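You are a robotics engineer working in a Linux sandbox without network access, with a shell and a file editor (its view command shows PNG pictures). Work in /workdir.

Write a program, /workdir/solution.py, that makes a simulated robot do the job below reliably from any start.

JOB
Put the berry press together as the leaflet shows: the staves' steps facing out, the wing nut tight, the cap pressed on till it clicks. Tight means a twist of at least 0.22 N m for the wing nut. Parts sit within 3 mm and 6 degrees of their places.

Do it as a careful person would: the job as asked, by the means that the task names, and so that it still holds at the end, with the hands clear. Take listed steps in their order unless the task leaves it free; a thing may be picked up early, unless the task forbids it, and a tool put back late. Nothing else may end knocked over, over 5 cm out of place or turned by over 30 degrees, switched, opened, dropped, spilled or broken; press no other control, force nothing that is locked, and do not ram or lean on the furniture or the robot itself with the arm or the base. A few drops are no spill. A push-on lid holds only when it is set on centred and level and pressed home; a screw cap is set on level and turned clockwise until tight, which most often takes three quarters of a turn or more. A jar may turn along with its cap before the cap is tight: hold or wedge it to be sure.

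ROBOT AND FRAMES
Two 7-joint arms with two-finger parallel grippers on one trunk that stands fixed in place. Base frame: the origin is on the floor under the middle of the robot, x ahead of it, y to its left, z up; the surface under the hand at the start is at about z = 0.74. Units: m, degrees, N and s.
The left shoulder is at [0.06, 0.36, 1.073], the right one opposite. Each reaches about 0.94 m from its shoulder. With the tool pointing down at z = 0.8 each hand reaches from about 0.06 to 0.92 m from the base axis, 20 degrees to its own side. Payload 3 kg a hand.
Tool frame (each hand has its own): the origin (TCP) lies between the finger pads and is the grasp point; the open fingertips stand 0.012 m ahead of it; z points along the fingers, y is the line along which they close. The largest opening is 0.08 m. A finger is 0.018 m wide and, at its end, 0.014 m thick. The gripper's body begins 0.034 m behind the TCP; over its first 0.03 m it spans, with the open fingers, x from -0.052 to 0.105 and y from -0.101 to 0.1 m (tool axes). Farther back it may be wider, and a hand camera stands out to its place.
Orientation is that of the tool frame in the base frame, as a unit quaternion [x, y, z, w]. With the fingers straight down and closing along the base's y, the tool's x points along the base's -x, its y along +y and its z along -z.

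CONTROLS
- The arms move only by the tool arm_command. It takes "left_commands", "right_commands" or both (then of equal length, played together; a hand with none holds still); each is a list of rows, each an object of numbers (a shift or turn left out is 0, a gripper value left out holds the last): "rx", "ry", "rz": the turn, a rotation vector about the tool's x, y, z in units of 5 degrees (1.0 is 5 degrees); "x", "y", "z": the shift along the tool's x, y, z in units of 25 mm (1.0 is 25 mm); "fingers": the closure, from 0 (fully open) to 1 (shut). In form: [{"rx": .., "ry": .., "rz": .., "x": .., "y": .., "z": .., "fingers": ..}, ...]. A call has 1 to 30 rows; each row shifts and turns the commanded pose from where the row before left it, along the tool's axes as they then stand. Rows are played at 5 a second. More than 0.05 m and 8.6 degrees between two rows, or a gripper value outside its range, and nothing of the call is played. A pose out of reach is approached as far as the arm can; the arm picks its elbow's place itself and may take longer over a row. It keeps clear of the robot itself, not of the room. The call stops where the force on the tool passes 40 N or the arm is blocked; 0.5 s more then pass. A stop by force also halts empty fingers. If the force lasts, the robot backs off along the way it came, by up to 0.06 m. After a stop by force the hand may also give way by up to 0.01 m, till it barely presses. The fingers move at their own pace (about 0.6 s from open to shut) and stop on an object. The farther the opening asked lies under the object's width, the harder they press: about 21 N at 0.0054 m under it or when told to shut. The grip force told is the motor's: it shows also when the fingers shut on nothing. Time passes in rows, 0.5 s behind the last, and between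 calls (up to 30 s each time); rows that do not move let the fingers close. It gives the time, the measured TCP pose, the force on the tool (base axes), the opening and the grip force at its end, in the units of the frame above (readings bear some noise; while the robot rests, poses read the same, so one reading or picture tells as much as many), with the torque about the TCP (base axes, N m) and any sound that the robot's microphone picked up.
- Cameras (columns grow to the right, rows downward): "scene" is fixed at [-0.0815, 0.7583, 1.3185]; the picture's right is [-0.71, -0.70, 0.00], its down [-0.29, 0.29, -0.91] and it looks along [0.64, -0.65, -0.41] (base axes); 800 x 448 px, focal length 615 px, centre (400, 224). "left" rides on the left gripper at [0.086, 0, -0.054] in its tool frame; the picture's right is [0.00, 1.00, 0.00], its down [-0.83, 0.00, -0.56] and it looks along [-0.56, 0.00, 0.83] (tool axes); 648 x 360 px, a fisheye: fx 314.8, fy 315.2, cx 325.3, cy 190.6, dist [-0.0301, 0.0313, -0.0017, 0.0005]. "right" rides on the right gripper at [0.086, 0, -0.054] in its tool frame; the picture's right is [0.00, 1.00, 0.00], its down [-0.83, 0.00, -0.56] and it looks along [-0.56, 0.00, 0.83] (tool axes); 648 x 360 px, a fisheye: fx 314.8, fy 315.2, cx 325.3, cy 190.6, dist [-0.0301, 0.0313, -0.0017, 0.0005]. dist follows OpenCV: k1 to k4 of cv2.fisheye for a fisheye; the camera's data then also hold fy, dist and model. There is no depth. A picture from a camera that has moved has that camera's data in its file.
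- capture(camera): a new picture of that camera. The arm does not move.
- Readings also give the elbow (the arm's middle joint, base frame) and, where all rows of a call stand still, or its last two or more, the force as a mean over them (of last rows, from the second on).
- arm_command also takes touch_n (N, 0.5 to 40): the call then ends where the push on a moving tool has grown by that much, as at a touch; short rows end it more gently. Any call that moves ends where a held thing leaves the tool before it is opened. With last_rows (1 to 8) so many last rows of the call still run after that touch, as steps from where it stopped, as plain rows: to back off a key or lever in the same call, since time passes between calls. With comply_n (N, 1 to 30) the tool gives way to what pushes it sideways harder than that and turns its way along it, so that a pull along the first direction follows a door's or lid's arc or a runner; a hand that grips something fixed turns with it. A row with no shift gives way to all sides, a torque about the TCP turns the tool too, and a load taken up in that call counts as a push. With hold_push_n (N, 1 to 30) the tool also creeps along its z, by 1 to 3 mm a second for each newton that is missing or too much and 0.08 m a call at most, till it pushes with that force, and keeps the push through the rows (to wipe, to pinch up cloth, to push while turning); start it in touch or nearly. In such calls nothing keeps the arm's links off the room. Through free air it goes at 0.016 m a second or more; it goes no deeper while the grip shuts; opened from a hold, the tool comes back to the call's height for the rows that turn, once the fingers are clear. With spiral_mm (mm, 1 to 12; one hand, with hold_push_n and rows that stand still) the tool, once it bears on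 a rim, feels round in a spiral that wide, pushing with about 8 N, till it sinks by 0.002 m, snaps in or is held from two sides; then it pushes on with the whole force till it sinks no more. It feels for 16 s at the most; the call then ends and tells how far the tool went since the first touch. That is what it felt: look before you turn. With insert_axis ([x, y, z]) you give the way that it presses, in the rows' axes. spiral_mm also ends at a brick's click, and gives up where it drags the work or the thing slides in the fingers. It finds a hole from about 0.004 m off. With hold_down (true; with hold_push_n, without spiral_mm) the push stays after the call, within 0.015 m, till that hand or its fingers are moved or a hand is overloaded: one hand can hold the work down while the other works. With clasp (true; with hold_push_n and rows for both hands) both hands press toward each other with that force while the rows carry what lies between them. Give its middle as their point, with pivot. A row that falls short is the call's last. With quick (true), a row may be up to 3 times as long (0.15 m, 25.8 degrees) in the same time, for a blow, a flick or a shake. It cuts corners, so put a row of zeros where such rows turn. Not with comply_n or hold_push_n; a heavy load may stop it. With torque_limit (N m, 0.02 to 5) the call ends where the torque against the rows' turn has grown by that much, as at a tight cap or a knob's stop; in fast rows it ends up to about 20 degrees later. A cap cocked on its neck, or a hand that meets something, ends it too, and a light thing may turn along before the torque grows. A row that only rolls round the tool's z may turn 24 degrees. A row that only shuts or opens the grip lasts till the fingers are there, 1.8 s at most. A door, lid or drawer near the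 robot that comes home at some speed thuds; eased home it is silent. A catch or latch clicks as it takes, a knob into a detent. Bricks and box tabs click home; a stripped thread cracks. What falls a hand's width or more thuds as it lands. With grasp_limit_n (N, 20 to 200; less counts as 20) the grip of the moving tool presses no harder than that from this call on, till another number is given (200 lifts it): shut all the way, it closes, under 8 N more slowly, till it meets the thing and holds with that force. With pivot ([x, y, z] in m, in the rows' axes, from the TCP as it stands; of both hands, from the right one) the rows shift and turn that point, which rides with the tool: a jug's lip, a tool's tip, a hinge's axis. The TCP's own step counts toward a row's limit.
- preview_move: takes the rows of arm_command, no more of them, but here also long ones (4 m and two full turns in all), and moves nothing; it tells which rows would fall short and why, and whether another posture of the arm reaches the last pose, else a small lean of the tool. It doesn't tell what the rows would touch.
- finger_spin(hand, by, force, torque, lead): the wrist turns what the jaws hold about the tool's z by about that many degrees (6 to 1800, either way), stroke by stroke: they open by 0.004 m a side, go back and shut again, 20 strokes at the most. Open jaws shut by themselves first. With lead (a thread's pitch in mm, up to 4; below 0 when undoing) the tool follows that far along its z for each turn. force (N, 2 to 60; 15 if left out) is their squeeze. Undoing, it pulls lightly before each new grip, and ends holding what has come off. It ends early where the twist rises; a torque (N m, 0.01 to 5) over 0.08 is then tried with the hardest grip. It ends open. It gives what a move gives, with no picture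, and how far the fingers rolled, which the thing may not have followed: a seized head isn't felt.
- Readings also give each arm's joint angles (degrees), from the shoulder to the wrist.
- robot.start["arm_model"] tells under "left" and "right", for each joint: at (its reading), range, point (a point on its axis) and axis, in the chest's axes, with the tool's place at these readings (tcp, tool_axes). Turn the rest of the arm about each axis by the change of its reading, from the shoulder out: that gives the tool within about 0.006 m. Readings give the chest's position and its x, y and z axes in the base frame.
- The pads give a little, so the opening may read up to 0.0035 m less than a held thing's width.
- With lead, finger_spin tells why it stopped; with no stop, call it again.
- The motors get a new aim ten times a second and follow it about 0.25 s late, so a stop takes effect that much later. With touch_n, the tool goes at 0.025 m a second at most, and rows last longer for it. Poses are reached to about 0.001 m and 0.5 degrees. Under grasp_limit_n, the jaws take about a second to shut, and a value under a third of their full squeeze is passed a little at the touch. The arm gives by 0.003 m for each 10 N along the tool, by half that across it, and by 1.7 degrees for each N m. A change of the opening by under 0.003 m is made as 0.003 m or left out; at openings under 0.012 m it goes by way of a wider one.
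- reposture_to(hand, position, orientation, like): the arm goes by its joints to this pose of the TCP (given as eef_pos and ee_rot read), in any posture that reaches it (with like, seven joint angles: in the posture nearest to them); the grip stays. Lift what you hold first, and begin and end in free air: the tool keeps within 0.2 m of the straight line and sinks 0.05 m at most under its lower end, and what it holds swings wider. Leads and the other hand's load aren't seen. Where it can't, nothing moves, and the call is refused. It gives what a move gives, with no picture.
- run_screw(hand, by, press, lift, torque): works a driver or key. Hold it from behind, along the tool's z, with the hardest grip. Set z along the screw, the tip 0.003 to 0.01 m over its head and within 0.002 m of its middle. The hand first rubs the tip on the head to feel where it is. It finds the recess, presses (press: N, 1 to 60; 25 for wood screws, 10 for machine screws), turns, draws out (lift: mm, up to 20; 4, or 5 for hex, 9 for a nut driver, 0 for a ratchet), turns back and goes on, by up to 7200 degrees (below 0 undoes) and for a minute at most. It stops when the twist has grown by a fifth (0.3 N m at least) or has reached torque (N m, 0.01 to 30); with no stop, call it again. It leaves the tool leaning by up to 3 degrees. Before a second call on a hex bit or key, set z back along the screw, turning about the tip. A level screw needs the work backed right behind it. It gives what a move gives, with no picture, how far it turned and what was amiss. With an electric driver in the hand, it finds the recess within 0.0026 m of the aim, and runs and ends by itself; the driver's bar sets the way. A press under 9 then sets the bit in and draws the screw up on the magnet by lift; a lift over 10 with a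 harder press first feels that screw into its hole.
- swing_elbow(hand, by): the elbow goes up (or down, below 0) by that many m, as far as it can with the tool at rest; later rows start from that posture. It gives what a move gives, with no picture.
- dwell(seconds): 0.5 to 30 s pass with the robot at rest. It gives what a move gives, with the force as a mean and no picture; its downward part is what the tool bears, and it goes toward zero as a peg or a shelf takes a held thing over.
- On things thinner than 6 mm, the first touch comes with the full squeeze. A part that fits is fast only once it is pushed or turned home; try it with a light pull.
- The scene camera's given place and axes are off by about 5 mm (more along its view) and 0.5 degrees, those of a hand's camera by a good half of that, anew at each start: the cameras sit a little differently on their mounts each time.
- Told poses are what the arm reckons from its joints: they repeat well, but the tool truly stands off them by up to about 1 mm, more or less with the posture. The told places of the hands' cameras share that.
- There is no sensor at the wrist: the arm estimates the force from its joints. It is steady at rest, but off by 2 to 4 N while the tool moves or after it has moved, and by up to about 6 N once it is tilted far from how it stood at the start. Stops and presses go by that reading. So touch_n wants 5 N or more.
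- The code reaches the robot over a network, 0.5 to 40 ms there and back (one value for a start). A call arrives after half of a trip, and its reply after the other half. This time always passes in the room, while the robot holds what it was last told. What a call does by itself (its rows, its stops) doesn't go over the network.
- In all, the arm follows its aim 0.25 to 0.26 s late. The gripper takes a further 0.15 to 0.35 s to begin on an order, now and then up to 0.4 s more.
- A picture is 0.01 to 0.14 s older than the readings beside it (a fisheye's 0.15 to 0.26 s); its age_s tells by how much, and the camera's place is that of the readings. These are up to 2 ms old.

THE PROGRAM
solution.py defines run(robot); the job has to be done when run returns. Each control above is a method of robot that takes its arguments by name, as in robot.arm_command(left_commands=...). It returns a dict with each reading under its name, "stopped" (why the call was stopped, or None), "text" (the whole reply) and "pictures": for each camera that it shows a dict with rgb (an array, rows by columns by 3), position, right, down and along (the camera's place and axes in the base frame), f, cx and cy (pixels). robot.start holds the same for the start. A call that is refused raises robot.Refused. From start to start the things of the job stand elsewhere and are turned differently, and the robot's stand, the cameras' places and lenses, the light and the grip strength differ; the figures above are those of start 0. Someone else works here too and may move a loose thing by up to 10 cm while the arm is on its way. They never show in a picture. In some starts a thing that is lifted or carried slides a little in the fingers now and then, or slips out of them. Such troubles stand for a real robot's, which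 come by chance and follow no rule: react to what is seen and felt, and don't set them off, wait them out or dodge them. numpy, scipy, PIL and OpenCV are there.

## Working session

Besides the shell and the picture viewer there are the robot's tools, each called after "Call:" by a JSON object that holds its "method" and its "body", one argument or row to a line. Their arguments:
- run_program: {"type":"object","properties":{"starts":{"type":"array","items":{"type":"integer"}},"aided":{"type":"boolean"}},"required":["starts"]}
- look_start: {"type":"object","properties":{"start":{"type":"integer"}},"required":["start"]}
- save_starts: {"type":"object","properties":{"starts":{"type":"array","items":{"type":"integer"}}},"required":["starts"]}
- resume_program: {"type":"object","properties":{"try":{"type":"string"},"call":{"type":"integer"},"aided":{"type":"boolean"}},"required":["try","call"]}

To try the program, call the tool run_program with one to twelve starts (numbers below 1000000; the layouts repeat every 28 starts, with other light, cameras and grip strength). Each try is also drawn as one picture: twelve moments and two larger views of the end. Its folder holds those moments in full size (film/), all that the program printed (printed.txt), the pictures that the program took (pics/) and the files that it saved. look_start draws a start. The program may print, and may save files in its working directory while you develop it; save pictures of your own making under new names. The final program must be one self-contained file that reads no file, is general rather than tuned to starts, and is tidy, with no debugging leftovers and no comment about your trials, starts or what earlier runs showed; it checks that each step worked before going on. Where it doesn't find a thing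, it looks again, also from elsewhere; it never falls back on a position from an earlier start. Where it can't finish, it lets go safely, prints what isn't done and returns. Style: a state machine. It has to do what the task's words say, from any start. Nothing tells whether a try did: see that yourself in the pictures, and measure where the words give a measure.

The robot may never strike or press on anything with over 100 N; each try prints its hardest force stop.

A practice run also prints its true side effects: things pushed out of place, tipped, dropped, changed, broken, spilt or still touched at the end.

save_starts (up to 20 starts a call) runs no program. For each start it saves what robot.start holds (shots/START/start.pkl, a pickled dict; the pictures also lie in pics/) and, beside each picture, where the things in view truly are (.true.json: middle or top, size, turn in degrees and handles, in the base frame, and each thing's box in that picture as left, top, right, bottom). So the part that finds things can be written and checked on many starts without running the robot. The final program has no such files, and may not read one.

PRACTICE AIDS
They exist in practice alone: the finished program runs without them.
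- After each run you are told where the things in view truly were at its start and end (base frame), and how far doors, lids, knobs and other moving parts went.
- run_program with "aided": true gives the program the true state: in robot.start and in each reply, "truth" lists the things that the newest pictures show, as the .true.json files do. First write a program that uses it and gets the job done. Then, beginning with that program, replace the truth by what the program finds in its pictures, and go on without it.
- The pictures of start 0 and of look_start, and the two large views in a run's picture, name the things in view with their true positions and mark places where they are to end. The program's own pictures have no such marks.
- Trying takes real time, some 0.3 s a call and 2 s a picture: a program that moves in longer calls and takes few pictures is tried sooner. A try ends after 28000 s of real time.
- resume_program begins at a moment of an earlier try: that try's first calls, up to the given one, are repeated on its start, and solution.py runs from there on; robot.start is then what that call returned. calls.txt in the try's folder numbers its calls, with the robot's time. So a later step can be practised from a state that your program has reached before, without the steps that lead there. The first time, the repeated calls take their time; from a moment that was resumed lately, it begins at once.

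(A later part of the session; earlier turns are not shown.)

```bash
cd /workdir; cat src/g_* src/h_*
```

```text
# ---------------------------------------------------------------- keeping clear

FULL_OPENING = 80 * MM
TIGHTEST = 2.2 * MM  # the least room that is planned for
SCRAPING = 0.5 * MM  # the least room that is put up with
OVER_LOOSE = TABLE_Z + STAVE.shape.corners[:, 2].max()


def hand_boxes(opening):
    """The hand's half at y > 0 as boxes (low corner, high corner) in the tool frame; the fingertip comes first."""
    jaw = opening / 2 / MM
    return np.array([
        [(-9, jaw, -8), (9, jaw + 14, 12)],
        [(-10, jaw + 2, -16), (10, jaw + 21, -8)],
        [(-12, jaw, -35), (12, jaw + 27, -16)],
        [(-16, -1, -40), (16, 101, -34.5)],
        [(-21, -1, -95), (21, 102, -40)],
        [(-52, -1, -80), (-20, 18, -45)],
        [(20, -1, -125), (70, 22, -64)],
        [(70, -1, -100), (96, 30, -48)],
        [(96, -1, -100), (107, 30, -56)],
        [(-52, -1, -240), (52, 52, -95)],
        [(-75, -1, -180), (75, 75, -120)]]) * MM


class Room:
    """The things that the hand, its load and the arm have to keep clear of."""

    AMPLE = 25 * MM

    def __init__(self, things):
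        self.points = np.concatenate([np.empty((0, 3)), *(apply(thing.where, thing.kind.cloud) for thing in things)])
        self.berths = np.concatenate([[], *(np.full(len(thing.kind.cloud), thing.kind.berth) for thing in things)])
        self.tree = cKDTree(self.points)

    def gap_to(self, where, boxes, near, mirrored=False):
        local = apply(inverse(where), self.points[near])
        if mirrored:
            local[:, 1] = abs(local[:, 1])
        close = box_gaps(local, np.array([[boxes[:, 0].min(0), boxes[:, 1].max(0)]])) < self.AMPLE + self.berths[near]
        return (box_gaps(local[close], boxes) - self.berths[near][close]).min(initial=self.AMPLE)

    def clearance(self, tools, opening, load=None, floor=TABLE_Z):
        """The room left round the hand at each tool pose. The load is a thing whose pose is given in the tool frame."""
        places, boxes = tools[:, :3, 3], hand_boxes(opening)
        near = np.flatnonzero(box_gaps(self.points, np.array([[places.min(0), places.max(0) + 0.1 * UP]])) < 0.22)
        gaps = np.array([self.gap_to(tool, boxes, near, mirrored=True) for tool in tools] if len(near) else self.AMPLE)
        if load is not None:
            gaps = np.minimum(gaps, [self.gap_to(tool @ load.where, load.kind.shape.bounds, near) for tool in tools])
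            gaps = np.minimum(gaps, places[:, 2] + (tools[:, 2, :3] @ load.corners.T).min(1) - floor)
        slopes = np.column_stack([tools[:, 2, 0], -abs(tools[:, 2, 1]), tools[:, 2, 2]])[:, None]
        heights = places[:, 2:] + np.minimum(slopes * boxes[:, 0], slopes * boxes[:, 1]).sum(2) - floor
        if floor == TABLE_Z:
            heights[:, 0] = np.where(heights[:, 0] > 0.7 * MM, self.AMPLE, 0)
        return np.minimum(gaps, heights.min(1))

    def clears_arm(self, chain, postures):
        """Whether the elbow, the forearm and the wrist are clear in all the postures."""
        joints = chain.forward(postures)[1]
        links = np.linspace(joints[:, 3], joints[:, 4], 5).reshape(-1, 3)
        return min(self.tree.query(links, distance_upper_bound=0.1)[0].min(), links[:, 2].min() - TABLE_Z) > 0.08


def column(tool, rises):
    return np.array([raised(tool, rise) for rise in rises])


def arcs(start, end, winding):
    """Ways from one pose to another, the plainest first: bowed upward, drawn toward the robot, with the tool righted."""
    line = np.concatenate([start[None], path_between(start, end, winding)])
    yield line
    line = np.concatenate([start[None], path_between(start, end, winding, int(1.5 * len(line)) + 8)])
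    swell = np.sin(np.linspace(0, np.pi, len(line)))[:, None]
    righting = np.cross(line[:, :3, 2], -UP)
    for back, right, rise in itertools.product((0, 0.1, 0.2), (0, 1), (0, 0.04, 0.08, 0.14)):
        if norm(righting).max() > 0.3 or not right:
            way = line.copy()
            way[:, :3, 3] += swell * (-back, 0, 0) + swell * (2 - swell) * rise * UP
            way[:, :3, :3] = Rotation.from_rotvec(right * swell * righting).as_matrix() @ line[:, :3, :3]
            yield way


def find_route(chain, joints, start, end, room, opening, load=None, over=0.0, slack=0.0):
    """Poses up and across to a clear place over the end, and the posture at the end itself; None if there is no way.

    That place is at least so far over the end, and the joints keep so much slack. The way across stays over the
    tallest of the loose parts, since these may have been moved.
    """
    winding = chain.winding(joints, start, end)
    columns = [column(start, np.arange(0, 0.25, 0.008)), column(end, np.arange(over, 0.25, 0.008))]
    gaps = [room.clearance(poses, opening, load, OVER_LOOSE) for poses in columns]
    for wanted in (18 * MM, 7 * MM):
        first, last = (poses[np.argmax(gap >= wanted + 2 * MM)] for poses, gap in zip(columns, gaps))
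        up, down = path_between(start, first, step=0.03), path_between(last, end, step=0.03)
        for across in arcs(first, last, winding):
            if any(room.clearance(poses, opening, load, OVER_LOOSE).min() < wanted for poses in (across[::3], across)):
                continue
            postures, misses = (v[0] for v in chain.follow(joints[None], np.concatenate([up, across, down])[None]))
            least = min(slack, chain.slack(joints) - 1)
            if misses.max() < MM and chain.slack(postures).min() > least and room.clears_arm(chain, postures):
                return np.concatenate([up, across]), postures[-1]
    return None

# ---------------------------------------------------------------- grips, and where each part belongs

LEANS = (0, -12, 12, -24, 24, -35, 35, -45, 45)
ALL_ROUND = range(-180, 180, 10)
LIFT = 0.12


class Grip:
    """A way to hold a part: the tool's pose in the part's frame, and the width between the pads.

    The tool may come canted to one side; the part then rocks into line as the fingers close.
    """

    def __init__(self, tool, width, cost=0.0, cant=np.eye(4)):
        self.tool, self.width, self.cost, self.cant = tool, width, cost, cant
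        self.opening = min(width + 18 * MM, FULL_OPENING) if width else 0.0


def grips(point, width, yaws=(0,), leans=LEANS, cost=0.0, cants=(0,)):
    return [Grip(pose(np.array(point) * MM, tool_axes(yaw, lean)), width * MM, cost + abs(cant) / 3, pose(axes=turn("x", cant)))
            for yaw, lean, cant in itertools.product(yaws, leans, cants)]


def stave_grips(height, leans, cost, cants=(0,)):
    """Across the stave's width and across its thickness, which is less over the step."""
    middle, thickness = (0, 11) if height < 74 else (-1.75, 7.5)
    return (grips((middle, 0, height), 34, (0, 180), leans, cost, cants)
            + grips((middle, 0, height), thickness, (90, 270), leans, cost + 0.7, cants))


# The grips from all round are for parts that have fallen over.
GRIPS = {
    RING: [grip for yaw in (90, 270) for lean in (*LEANS, -40, 40, -50, 50)
           for grip in grips(heading(yaw) * np.sign(lean) * 2 + (55.5, 0, 21.5), 18, [yaw], [lean])]
    + grips((55.5, 0, 4), 18, (90, 270), (-130, 130, 180), 2.0),
    STAVE: stave_grips(92, LEANS, 0.0, (0, -7, 7)) + stave_grips(98, LEANS, 1.0, (0, -7, 7)) + stave_grips(62, ALL_ROUND, 1.0)
    + [grip for height in (12, 30, 47, 85) for grip in stave_grips(height, ALL_ROUND, 2.0)],
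    HOOP: grips((77, 0, 13), 13.5) + grips((77, 0, 13), 13.5, [180], cost=1.5)
    + [grip for wall in (45, 90, 135) for grip in grips(heading(wall) * 61 + 13 * UP, 3, (wall + 90, wall - 90), cost=2.0)],
    PLATE: grips((0, 0, 54), 32) + grips((0, 0, 42), 32, leans=ALL_ROUND, cost=2.0),
    SPACER: grips((0, 0, 25), 48) + grips((0, 0, 13), 48, leans=ALL_ROUND, cost=2.0),
    WASHER: grips((0, 0, 13), 38, leans=[0]) + grips((0, 0, 5), 38, cost=0.5),
    NUT: grips((0, 0, 16), 31.6) + grips((0, 0, 16), 31.6, (-30, 30), cost=1.5)
    + grips((0, 0, 13), 68, [90], ALL_ROUND, 2.0) + grips((0, 0, 10), 31.6, leans=ALL_ROUND, cost=2.5),
    CAP: grips((0, 0, 14), 22) + grips((0, 0, 8), 22, leans=ALL_ROUND, cost=2.0)}

# Heights over the bench (mm): where a part ends, the top of what it goes onto, and how far it may slide down by itself.
SPINDLE_TOP = 182.4
SEATS = {RING: (35, 43, 4.5), STAVE: (39, 59, 14.5), HOOP: (112, 134, 3), PLATE: (43, SPINDLE_TOP, 57),
         SPACER: (95, SPINDLE_TOP, 34), WASHER: (143, SPINDLE_TOP, 4), NUT: (162, SPINDLE_TOP, 1.5),
         CAP: (175, SPINDLE_TOP, 1)}

# From how many degrees off a way to rest a part surely settles into it.
SETTLES = {RING: 70, STAVE: 0, HOOP: 45, PLATE: 50, SPACER: 30, WASHER: 45, NUT: 30, CAP: 20}


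def same_poses(kind):
    """The turns that leave a part as it is."""
    spins = [flat_pose(0, 0, 0, 360 * k / kind.fold) for k in range(kind.fold)]
    return np.array(spins + [kind.half_turn("x") @ spin for spin in spins if kind.reversible])


class Goal:
    """Poses that a part may be put at, each at a cost. It is lined up at hover over one, and let go between the drops."""

    def __init__(self, poses, costs, hover, drops, on_press):
        self.poses, self.costs = np.array(poses), np.array(costs, float)
        self.hover, self.drops, self.on_press = hover, drops, on_press


def seat_goal(kind, base, seated):
    height, entry, drop = np.array(SEATS[kind]) * MM
    if kind is STAVE:
        sockets = [seated[0].where @ flat_pose(0, 0, 0, yaw) @ pose((55.5 * MM, 0, 4 * MM)) for yaw in range(0, 360, 45)]
        poses = [socket for socket in sockets
                 if all(norm(thing.where[:3, 3] - socket[:3, 3]) > 0.02 for thing in seated[1:])]
    else:
        height += sum(thing.kind is kind for thing in seated) * kind.shape.corners[:, 2].max()
        yaws = np.arange(0, 360, 10 if kind is NUT else 360 / kind.fold) + (90 if kind is HOOP else 0)
        poses = [base.where @ flat_pose(0, 0, height, yaw) for yaw in yaws]
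    return Goal(poses, [0] * len(poses), entry + 7 * MM - height, (min(drop, 1.5 * MM), drop), True)


def built_press(base):
    """Every part at its place, in the leaflet's order."""
    seated = []
    for kind in LEAFLET_ORDER:
        seated.append(Thing(kind, seat_goal(kind, base, seated).poses[0]))
    return seated


def last_step(kind):
    return len(LEAFLET_ORDER) - LEAFLET_ORDER[::-1].index(kind)


def ways_to_set_down(kind):
    """Orientations to let a part go in, each with a cost that grows with how far from upright it comes to rest."""
    for tilt, spin in [(0, 0), *itertools.product(range(10, 181, 10), range(0, 360, 90))]:
        axes = turn("y", tilt) @ turn("z", spin)
        for rest in kind.rests:
            fall = min(np.degrees(np.arccos(np.clip(axes[2] @ twin[:3, :3].T @ rest[2], -1, 1))) for twin in same_poses(kind))
            if fall < SETTLES[kind] + 5:
                yield axes, tilt_of(rest) / 8 + fall / 15
                break


def handiness(kind, spots, room):
    """How handy each spot would be for a part: with room round it, and well within reach."""
    free = room.tree.query(spots)[0] - kind.shape.radius
    return 6 * np.minimum(free, 0.1) - 2 * abs(spots[:, 0] - 0.53) - 4 * np.maximum(abs(spots[:, 1]) - 0.45, 0), free


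def bench_goal(kind, near, base, room):
    """Free places on the bench from which a part can be taken with a better grip."""
    spots = apply(base.where, [(x, y, 0.02) for x in np.arange(-0.3, -0.04, 0.025) for y in np.arange(-0.5, 0.51, 0.025)])
    merit, free = handiness(kind, spots, room)
    merit -= 0.5 * norm(spots - near) + 9 * (free < 0.02)
    ways, poses, costs = list(ways_to_set_down(kind)), [], []
    for _ in range(3):
        spot = spots[merit.argmax()]
        merit -= norm(spots - spot) < 0.12
        for (axes, cost), yaw in itertools.product(ways, range(0, 360, 30)):
            poses.append(kind.resting(turn("z", yaw) @ axes, *spot[:2]))
            costs.append(cost)
    return Goal(poses, costs, 15 * MM, (MM, MM if kind is STAVE else 6 * MM), False)


# ---------------------------------------------------------------- choosing a grip and a goal

def cheapest(costs, extra):
    """The least of cost + extra(index), and its index. The extra is worked out only where it can matter."""
    best = (np.inf, None)
    for k in np.argsort(costs):
        if costs[k] >= best[0]:
            break
        best = min(best, (costs[k] + extra(k), k), key=lambda pair: pair[0])
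    return best


def crowding(gap, tightest=TIGHTEST):
    return 3 * np.exp((TIGHTEST - gap) / (3 * MM)) if gap >= tightest else np.inf


def pointing_down(tools):
    return (tools[..., 2, 2] < -0.45) & (abs(tools[..., 2, 1]) < 0.6)


def pick_crowding(room, tool, opening, tightest=TIGHTEST):
    cost = crowding(room.clearance(tool[None], opening)[0], tightest)
    if cost < np.inf:
        above = room.clearance(column(tool, np.arange(0.015, 0.16, 0.02)), opening).min()
        cost = max(cost, crowding(above, tightest))
    return cost


def release_rise(room, tool, opening, goal, tightest=TIGHTEST):
    """How far over its goal a part has to be let go for the hand to stay clear, and the cost of that place."""
    least, most = goal.drops
    if room.clearance(raised(tool, most)[None], opening)[0] < tightest:
        return most, np.inf
    rises = np.unique(np.maximum(most - np.array([0, 1, 2, 3, 4.5, 6, 9, 13, 20, 30]) * MM, least))[::-1]
    above = room.clearance(column(tool, most + np.arange(0.008, 0.16, 0.018)), opening).min()
    gaps = np.minimum.accumulate(np.minimum(above, room.clearance(column(tool, rises), opening)))
    costs = [crowding(gap, tightest) + (rise - least) / max(most, 10 * MM) for gap, rise in zip(gaps, rises)]
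    return rises[gaps >= min(gaps[0] - 0.1 * MM, TIGHTEST)][-1], min(costs)


def best_place(arm, room, grip, goal):
    """The cost and the index of the best of the goal's poses for a part in this grip."""
    tools, costs = goal.poses @ grip.tool, np.full(len(goal.poses), np.inf)
    possible = pointing_down(tools) & (Room([]).clearance(raised(tools, goal.drops[1]), grip.opening) > TIGHTEST)
    if possible.any():
        costs[possible] = arm.chain.strain(tools[possible], max(goal.hover + 0.02, LIFT)) + goal.costs[possible]
    return cheapest(costs, lambda k: release_rise(room, tools[k], grip.opening, goal)[1])


def ways_to_pick(arms, thing, room, worth):
    """Costs, arms, grips and the tool's poses for taking a thing, the likeliest first, while they cost under worth()."""
    twins, trials = thing.where @ same_poses(thing.kind), []
    wanted = twins @ np.array([grip.tool @ grip.cant for grip in GRIPS[thing.kind]])[:, None]
    tips = abs(wanted[..., 2, :3]) @ (9 * MM, 40 * MM, 12 * MM)
    lifts = np.maximum(0, TABLE_Z + 1.7 * MM + tips - wanted[..., 2, 3])
    picks, possible = raised(wanted, lifts), pointing_down(wanted) & (lifts < 12 * MM)
    for arm in arms if possible.any() else ():
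        strains = np.full(possible.shape, np.inf)
        strains[possible] = arm.chain.strain(picks[possible], LIFT)
        trials += [(strain + grip.cost, arm, grip, tools) for strain, grip, tools in zip(strains, GRIPS[thing.kind], picks)]
    for costs, arm, grip, tools in sorted(trials, key=lambda trial: trial[0].min()):
        if costs.min() >= worth():
            break
        cost, twin = cheapest(costs, lambda k: pick_crowding(room, tools[k], grip.opening))
        if twin is not None:
            yield cost, arm, Grip(inverse(twins[twin]) @ tools[twin] @ grip.cant.T, grip.width), tools[twin]


def hardness(arms, thing, everything):
    """The cost of the easiest way to take a thing."""
    costs = [np.inf]
    for cost, *_ in ways_to_pick(arms, thing, Room(everything), lambda: min(costs)):
        costs.append(cost)
    return min(costs)


class Trip:
    """One part's way: the arm, its grip, the tool's pose to pick it, the goal and the pose chosen there.

    Without a goal, the part is dragged to that pose.
    """

    def __init__(self, cost, thing, arm, grip, pick, goal, target):
        self.cost, self.thing, self.arm, self.grip = cost, thing, arm, grip
        self.pick, self.goal, self.target = pick, goal, target

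    @property
    def load(self):
        return Thing(self.thing.kind, inverse(self.grip.tool))

    @property
    def over_target(self):
        return raised(self.target @ self.grip.tool, self.goal.hover)


def trips(arms, thing, goal, everything, count=6):
    """The best few ways to take a thing to a goal."""
    without, found = Room([other for other in everything if other is not thing]), []
    for cost, arm, grip, pick in ways_to_pick(arms, thing, Room(everything),
                                              lambda: found[count - 1].cost if len(found) >= count else np.inf):
        place_cost, target = best_place(arm, without, grip, goal)
        if target is not None:
            found.append(Trip(cost + place_cost, thing, arm, grip, pick, goal, goal.poses[target]))
            found.sort(key=lambda trip: trip.cost)
    return found


def clear_slides(thing, room):
    """Shifts along the bench that bring a thing to a handier spot and past all others, the best first."""
    inner, near = thing.kind.shape.bounds + np.array([[2], [-2]]) * MM, np.arange(len(room.points))
    shifts = []
    for direction in range(0, 360, 15):
        way = [heading(direction) * length for length in np.arange(0.01, 0.151, 0.01)]
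        shifts += list(itertools.takewhile(lambda shift: room.gap_to(shifted(thing.where, shift), inner, near) > 0, way))[2::2]
    gains = handiness(thing.kind, thing.middle + np.array([(0, 0, 0), *shifts]), room)[0]
    return [(gains[k + 1] - gains[0], shifts[k]) for k in np.argsort(-gains[1:]) if gains[k + 1] > gains[0] + 0.03]


def fingertips_on(thing):
    """Poses of the shut fingertips just over points of a thing's top, and the cost of each."""
    skin, cloud = apply(thing.where, thing.kind.skin), apply(thing.where, thing.kind.cloud)
    tops = skin[thing.kind.skin_normals @ thing.where[2, :3] > 0.6]
    tops = tops[np.argsort(norm(tops - thing.middle))[:int(0.7 * len(tops)) + 1:len(tops) // 7 + 1]]
    for x, y, _ in tops:
        point = np.array([x, y, cloud[norm(cloud[:, :2] - (x, y)) < 17 * MM, 2].max() + 4 * MM])
        for yaw, lean in itertools.product(range(0, 360, 20), range(-45, 46, 15)):
            axes = tool_axes(yaw, lean)
            tip = axes @ (-9 * np.sign(axes[2, 0].round(3)), 0, 12) * MM
            yield pose(point - tip, axes), (point[2] - TABLE_Z) / 0.02 + norm(point - thing.middle) / 0.03


def drags(arms, thing, everything, count=8):
    """The best few ways to drag a thing that can't be gripped where it lies."""
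    room, others, found = Room(everything), Room([other for other in everything if other is not thing]), []
    slides, (tools, costs) = clear_slides(thing, others), map(np.array, zip(*fingertips_on(thing)))
    starts = [(cost, arm, tool) for arm in arms for cost, tool in zip(costs + arm.chain.strain(tools, LIFT), tools)]
    for cost, arm, tool in sorted(starts, key=lambda start: start[0]):
        if cost == np.inf or len(found) == count or not slides:
            break
        cost += pick_crowding(room, tool, 0.0)
        if cost < np.inf:
            ends = np.array([shifted(tool, shift) for _, shift in slides])
            for (gain, shift), end, strain in zip(slides, ends, arm.chain.strain(ends, LIFT)):
                if (strain < np.inf and pick_crowding(others, end, 0.0) < np.inf
                        and others.clearance(path_between(tool, end, step=0.015), 0.0).min() > TIGHTEST):
                    grip = Grip(inverse(thing.where) @ tool, 0.0)
                    found.append(Trip(cost - 8 * gain, thing, arm, grip, tool, None, shifted(thing.where, shift)))
                    break
    return sorted(found, key=lambda trip: trip.cost)
```

```bash
cd /workdir; cat src/i_*; cat devwrap.py
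```

```text
# ---------------------------------------------------------------- moving an arm

ROW_KEYS = ("x", "y", "z", "rx", "ry", "rz")
MOST_ROWS = 30
TOUCH_N = 8


class Mishap(Exception):
    """A step didn't go as planned."""


class Slip(Mishap):
    """The fingers lost what they held."""


class Arm:
    """One arm with its camera. Aim is the pose that it was last told to take."""

    def __init__(self, robot, side):
        self.robot, self.side, self.reading = robot, side, robot.start
        chest = pose(robot.start["chest position"], np.transpose(robot.start["chest axes"]))
        self.chain, self.camera = Chain(robot.start["arm_model"][side], chest), Camera()
        self.sign = np.sign(self.chain.shoulder[1])
        self.home = pose((0.36, 0.42 * self.sign, 1.12), DOWN)
        self.home_joints = self.chain.reach(self.home[None])[0][0]
        self.aim, self.holding = self.tool, False

    @property
    def tool(self):
        axes = Rotation.from_quat(self.reading[f"{self.side}_ee_rot"]).as_matrix()
        return pose(self.reading[f"{self.side}_eef_pos"], axes)

    @property
    def joints(self):
        return np.array(self.reading[f"{self.side}_joint angles"])

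    @property
    def opening(self):
        return self.reading[f"{self.side}_opening"]

    def look(self):
        picture = self.robot.capture(camera=self.side)["pictures"][self.side]
        return View(picture, self.camera, self.tool, self.opening)

    def play(self, poses, opening=None, rest=0, **stop_at):
        """Takes the tool through the poses and rests some rows. Returns whether it was stopped as asked."""
        rows = []
        for where in poses:
            for part_way in path_between(self.aim, where, step=0.049, degrees=8.4):
                step = inverse(self.aim) @ part_way
                shift, spin = step[:3, 3].round(4), Rotation.from_matrix(step[:3, :3]).as_rotvec(degrees=True).round(2)
                self.aim = self.aim @ twist(np.r_[shift, np.radians(spin)])
                rows.append(dict(zip(ROW_KEYS, np.r_[shift / (25 * MM), spin / 5].tolist())))
        rows += [{"x": 0.0} for _ in range(rest)]
        if opening is not None:
            rows[0]["fingers"] = float(1 - opening / FULL_OPENING)
        aim = self.aim
        for first in range(0, len(rows), MOST_ROWS):
            self.aim = self.tool
            self.reading = self.robot.arm_command(**{f"{self.side}_commands": rows[first:first + MOST_ROWS]}, **stop_at)
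            self.aim, why = self.tool, self.reading["stopped"]
            if why and "left the tool" in why:
                self.holding = False
                raise Slip("the part slipped out of the fingers")
            if why and not stop_at:
                raise Mishap(why)
            if why:
                return True
        if not stop_at and (norm(self.tool[:3, 3] - aim[:3, 3]) > 6 * MM or angle_between(self.tool, aim) > 4):
            raise Mishap("the arm fell short of its aim")
        self.aim = aim
        return False

    def set_fingers(self, opening):
        self.play([], opening, rest=1)
        self.holding = self.holding and opening == 0

    def travel(self, end, room, opening, load=None, over=0.0):
        """Goes by a clear way to a place over the end pose; empty fingers take the opening once they are lifted."""
        route = find_route(self.chain, self.joints, self.tool, end, room, max(opening, self.opening), load, over)
        if route is None:
            raise Mishap("there is no clear way")
        self.play(route[0], rest=2)
        if norm(self.tool[:3, 3] - self.aim[:3, 3]) > MM:
            self.aim = self.tool
        if load is None and abs(self.opening - opening) > 3 * MM:
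            self.set_fingers(opening)

    def rise(self, height):
        self.play(path_between(self.aim, raised(self.aim, height), step=0.02), rest=2)

    def feel_down(self, end, step=0.02):
        """Lines up over the end pose and goes down to it or to a touch. Returns by how much it stopped short."""
        over = raised(end, max(0.0, self.aim[2, 3] - end[2, 3]))
        poses = np.concatenate([path_between(self.aim, over, step=0.01, degrees=3), over[None],
                                path_between(over, end, step=step)])
        self.play(poses, rest=2, touch_n=TOUCH_N)
        return self.tool[2, 3] - end[2, 3]

    def drag(self, end):
        """Presses on what lies just under the fingertips, slides it along to the end pose and lifts off."""
        self.play([self.aim] * 5 + list(path_between(self.aim, end, step=6 * MM)), hold_push_n=TOUCH_N)
        self.back_off(0.0, 50 * MM)

    def back_off(self, inward, upward):
        """Draws the hand toward the shoulder and up, as far as nothing is in the way."""
        shift = inward * unit((self.chain.shoulder - self.aim[:3, 3]) * (1, 1, 0)) + upward * UP
        self.play(path_between(self.aim, shifted(self.aim, shift), step=0.02), rest=2, touch_n=2 * TOUCH_N)
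        self.aim = self.tool

    def twist(self, poses, torque):
        """Rolls through the poses. Returns whether what the fingers hold stalled them, or they slid off it."""
        try:
            return self.play(poses, torque_limit=torque)
        except Slip:
            return True

    def park(self, room):
        """Goes home, clear of the bench, and brings the elbow back up."""
        if norm(self.tool[:3, 3] - self.home[:3, 3]) > 0.01:
            self.travel(self.home, room, FULL_OPENING)
        if abs(self.joints - self.home_joints).max() > 15:
            self.reading = self.robot.reposture_to(
                hand=self.side, position=self.home[:3, 3].tolist(),
                orientation=Rotation.from_matrix(DOWN).as_quat().tolist(), like=self.home_joints.tolist())
            self.aim = self.home

    def within_reach(self, where):
        """The pose, drawn toward the shoulder as far as it has to be."""
        toward = unit((self.chain.shoulder - where[:3, 3]) * (1, 1, 0))
        poses = np.array([shifted(where, toward * way) for way in np.arange(0, 0.3, 0.02)])
        return poses[np.argmax(self.chain.strain(poses) < 4)]

    def yaw_near(self, yaw):
        """The upright tool's yaw, within half a turn of the given one."""
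        return yaw + wrap(spin_between(pose(axes=DOWN), self.tool) - yaw)

    def middle_yaw(self, point):
        """The yaw of the tool at a point that leaves the wrist free to roll either way."""
        yaws = np.arange(-180, 180, 5)
        joints = self.chain.reach(np.array([pose(point, tool_axes(yaw)) for yaw in yaws]))[0]
        return yaws[abs(joints[:, 6] - self.chain.limits[6].mean()).argmin()]

# ---- development wrapper (not part of the final program)
import pickle as _pk, time as _tm, os as _os
np.set_printoptions(suppress=True, precision=1, linewidth=250)
_NAME={RING:'socket ring',STAVE:'oak stave',HOOP:'top hoop',PLATE:'pressing plate',SPACER:'spacer block',WASHER:'thrust washer',NUT:'wing nut',CAP:'spindle cap'}
class _L: f=None; truth=[]; clock=0; n=0
def _log(*a): print(*a,file=_L.f,flush=True)
def _terr(t):
    c=[x for x in _L.truth if x['name']==_NAME.get(t.kind)]
    if not c: return '(no truth)'
    x=min(c,key=lambda x:norm(np.array(x['centre'])-t.middle)); e=(t.middle-x['centre'])*1000
    dy=wrap(yaw_of(t.where)-x['yaw'],360/t.kind.fold) if t.kind.fold<20 else 0
    return f"e{e} dy{dy:.0f} tilt{tilt_of(t.where):.0f}/{x['tilt']} true{np.array(x['centre'])*1000}"
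class _Rec:
    def __init__(s,robot): s.r=robot; s.start=robot.start; s.Refused=robot.Refused; s.f=open('rec.pkl','wb'); s.keep('start',{},robot.start)
    def keep(s,name,kw,r):
        d=dict(r); d['pictures']={k:{a:b for a,b in p.items() if a!='rgb'} for k,p in r.get('pictures',{}).items()}; _pk.dump((name,kw,d),s.f); s.f.flush()
    def __getattr__(s,name):
        def call(**kw):
            _L.n+=1
            try: r=getattr(s.r,name)(**kw)
            except s.Refused as e: s.keep(name,kw,{'refused':str(e)}); raise
            s.keep(name,kw,r); _note(name,kw,r); return r
        return call
def _note(name,kw,r):
    if name=='capture': _L.truth=r.get('truth') or []; _L.pic={a:b for a,b in r['pictures'][kw['camera']].items() if a!='rgb'}; return
    _L.clock=r['clock']; h=kw.get('hand') or ('left' if 'left_commands' in kw else 'right')
    if r['stopped'] or r.get('heard'):
        _log('    #',_L.n,(r['stopped'] or '').split(':',1)[-1][:45],r.get('heard',''),np.array(r[h+'_eef_pos'])*1000,'F',r[h+'_wrist_force'],'T',r[h+'_torque'],'op',r[h+'_opening'])
_in_hand,_is_seated=in_hand,is_seated
def in_hand(load,view,others):
    h=_in_hand(load,view,others); x=Thing(load.kind,view.tool@load.where); F=turn('z',yaw_of(view.tool))
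    c=[t for t in _L.truth if t['name']==_NAME.get(load.kind)]; msg=''
    if c:
        t=min(c,key=lambda t:norm(np.array(t['centre'])-x.middle)); tr=(t['centre']-x.middle)@F*1000; e=(h.middle-t['centre'])@F*1000
        dy=wrap(yaw_of(h.where)-t['yaw'],360/h.kind.fold) if h.kind.fold<20 else 0; tt=min(t['tilt'],180-t['tilt'])
        msg=f"true slide{tr} tilt{tt}/{tilt_of(x.where):.0f} err{e} dy{dy:.0f}"+(' SLIDE' if norm(tr)>3.2 or abs(tt-tilt_of(x.where))>3 else '')+(' ERR' if norm(e)>3.2 else '')
    _log(f'    #{_L.n} {_L.state[:3]} in_hand a{h.agreement:.2f} seen{(h.middle-x.middle)@F*1000} {angle_between(h.where,x.where):.0f}',msg); return h
def is_seated(thing,views,others):
    r=_is_seated(thing,views,others); s=best_fit([thing],views,others,IN_SEAT)
    _log(f'    #{_L.n} seated {thing.kind.name} {bool(r)} a{s.agreement:.2f} sh{s.shown:.2f} d{(s.middle-thing.middle)*1000} {angle_between(s.where,thing.where):.1f}',_terr(thing)); return r
_look=Arm.look
def look(a):
    v=_look(a); J=_L.job; p=J.trip; S=lambda x:[(t.kind.name,t.where) for t in x]
    _pk.dump(dict(n=_L.n,side=a.side,state=_L.state,mount=a.camera.mount,bench=a.camera.bench,tool=a.tool,opening=a.opening,fixed=S(J.fixed),seated=S(J.seated),loose=S(J.loose),truth=_L.truth,pic=_L.pic,
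        trip=p and dict(kind=p.thing.kind.name,where=p.thing.where,hold=p.grip.tool,target=p.target,pick=p.pick,on_press=p.goal.on_press,width=p.grip.width)),_L.cases); _L.cases.flush(); return v
Arm.look=look
def _wrap(name):
    f=getattr(Job,name)
    def g(J):
        t0=_tm.process_time(); _L.job=J; _L.state=name
        try: r=f(J)
        except Exception as e: _log(f'{name} #{_L.n} t{_L.clock} FAILED {type(e).__name__} {e}'); raise
        finally:
            if name in('take_stock','choose'): _pk.dump([[(t.kind.name,t.where) for t in x] for x in(J.fixed,J.seated,J.loose)],open(f'world_{_L.n:03d}.pkl','wb'))
        p=J.trip; x=''
        if name=='choose' and r.__name__=='approach':
            g=p.grip; x=f"{p.thing.kind.name}{'' if p.goal.on_press else ' STAGE'} {p.thing.middle*1000} {p.arm.side} w{g.width*1000:.0f} l{180-tilt_of(g.tool):.0f} z{g.tool[2,3]*1000:.0f} c{p.cost:.1f} cpu{_tm.process_time()-t0:.1f}"
        if name=='approach': x=_terr(p.thing)+f' h{(J.arm.tool[2,3]-p.pick[2,3])*1000:.0f}'
        if name=='pick': x=f'op{J.arm.opening*1000:.1f}'
        if name=='take_stock': x=' '.join(f'{t.kind.name[:4]}:{t.agreement:.2f}'+('' if t.on_bench and t.upright else f'({t.middle*1000} tilt{tilt_of(t.where):.0f})') for t in J.loose)
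        if name=='locate': x=f'{J.base.where[:3,3]*1000} {yaw_of(J.base.where):.1f} a{J.base.agreement:.2f} leaf{(J.fixed[1].where[:3,3]-J.base.where[:3,3])*1000}'
        if name in('turn_nut','straddle_nut'): x=_terr(J.seated[-1])+f' stalled{J.stalled} {r.__name__}'
        if x or name in('survey','recover','try_again','finish','press_cap'): _log(('' if name=='choose' else '  ')+f'{name} #{_L.n} t{_L.clock}',x)
        return r
    g.__name__=name; setattr(Job,name,g)
for _n in 'locate survey take_stock choose approach pick carry line_up insert try_again let_go check straddle_nut turn_nut press_cap recover put_back finish'.split(): _wrap(_n)
def run(robot):
    _L.f=open('log.txt','w'); _L.cases=open('cases.pkl','wb'); t=_tm.time()
    Job(_Rec(robot)).run(); _log('real',round(_tm.time()-t),'cpu',round(_tm.process_time()),'clock',_L.clock)
```

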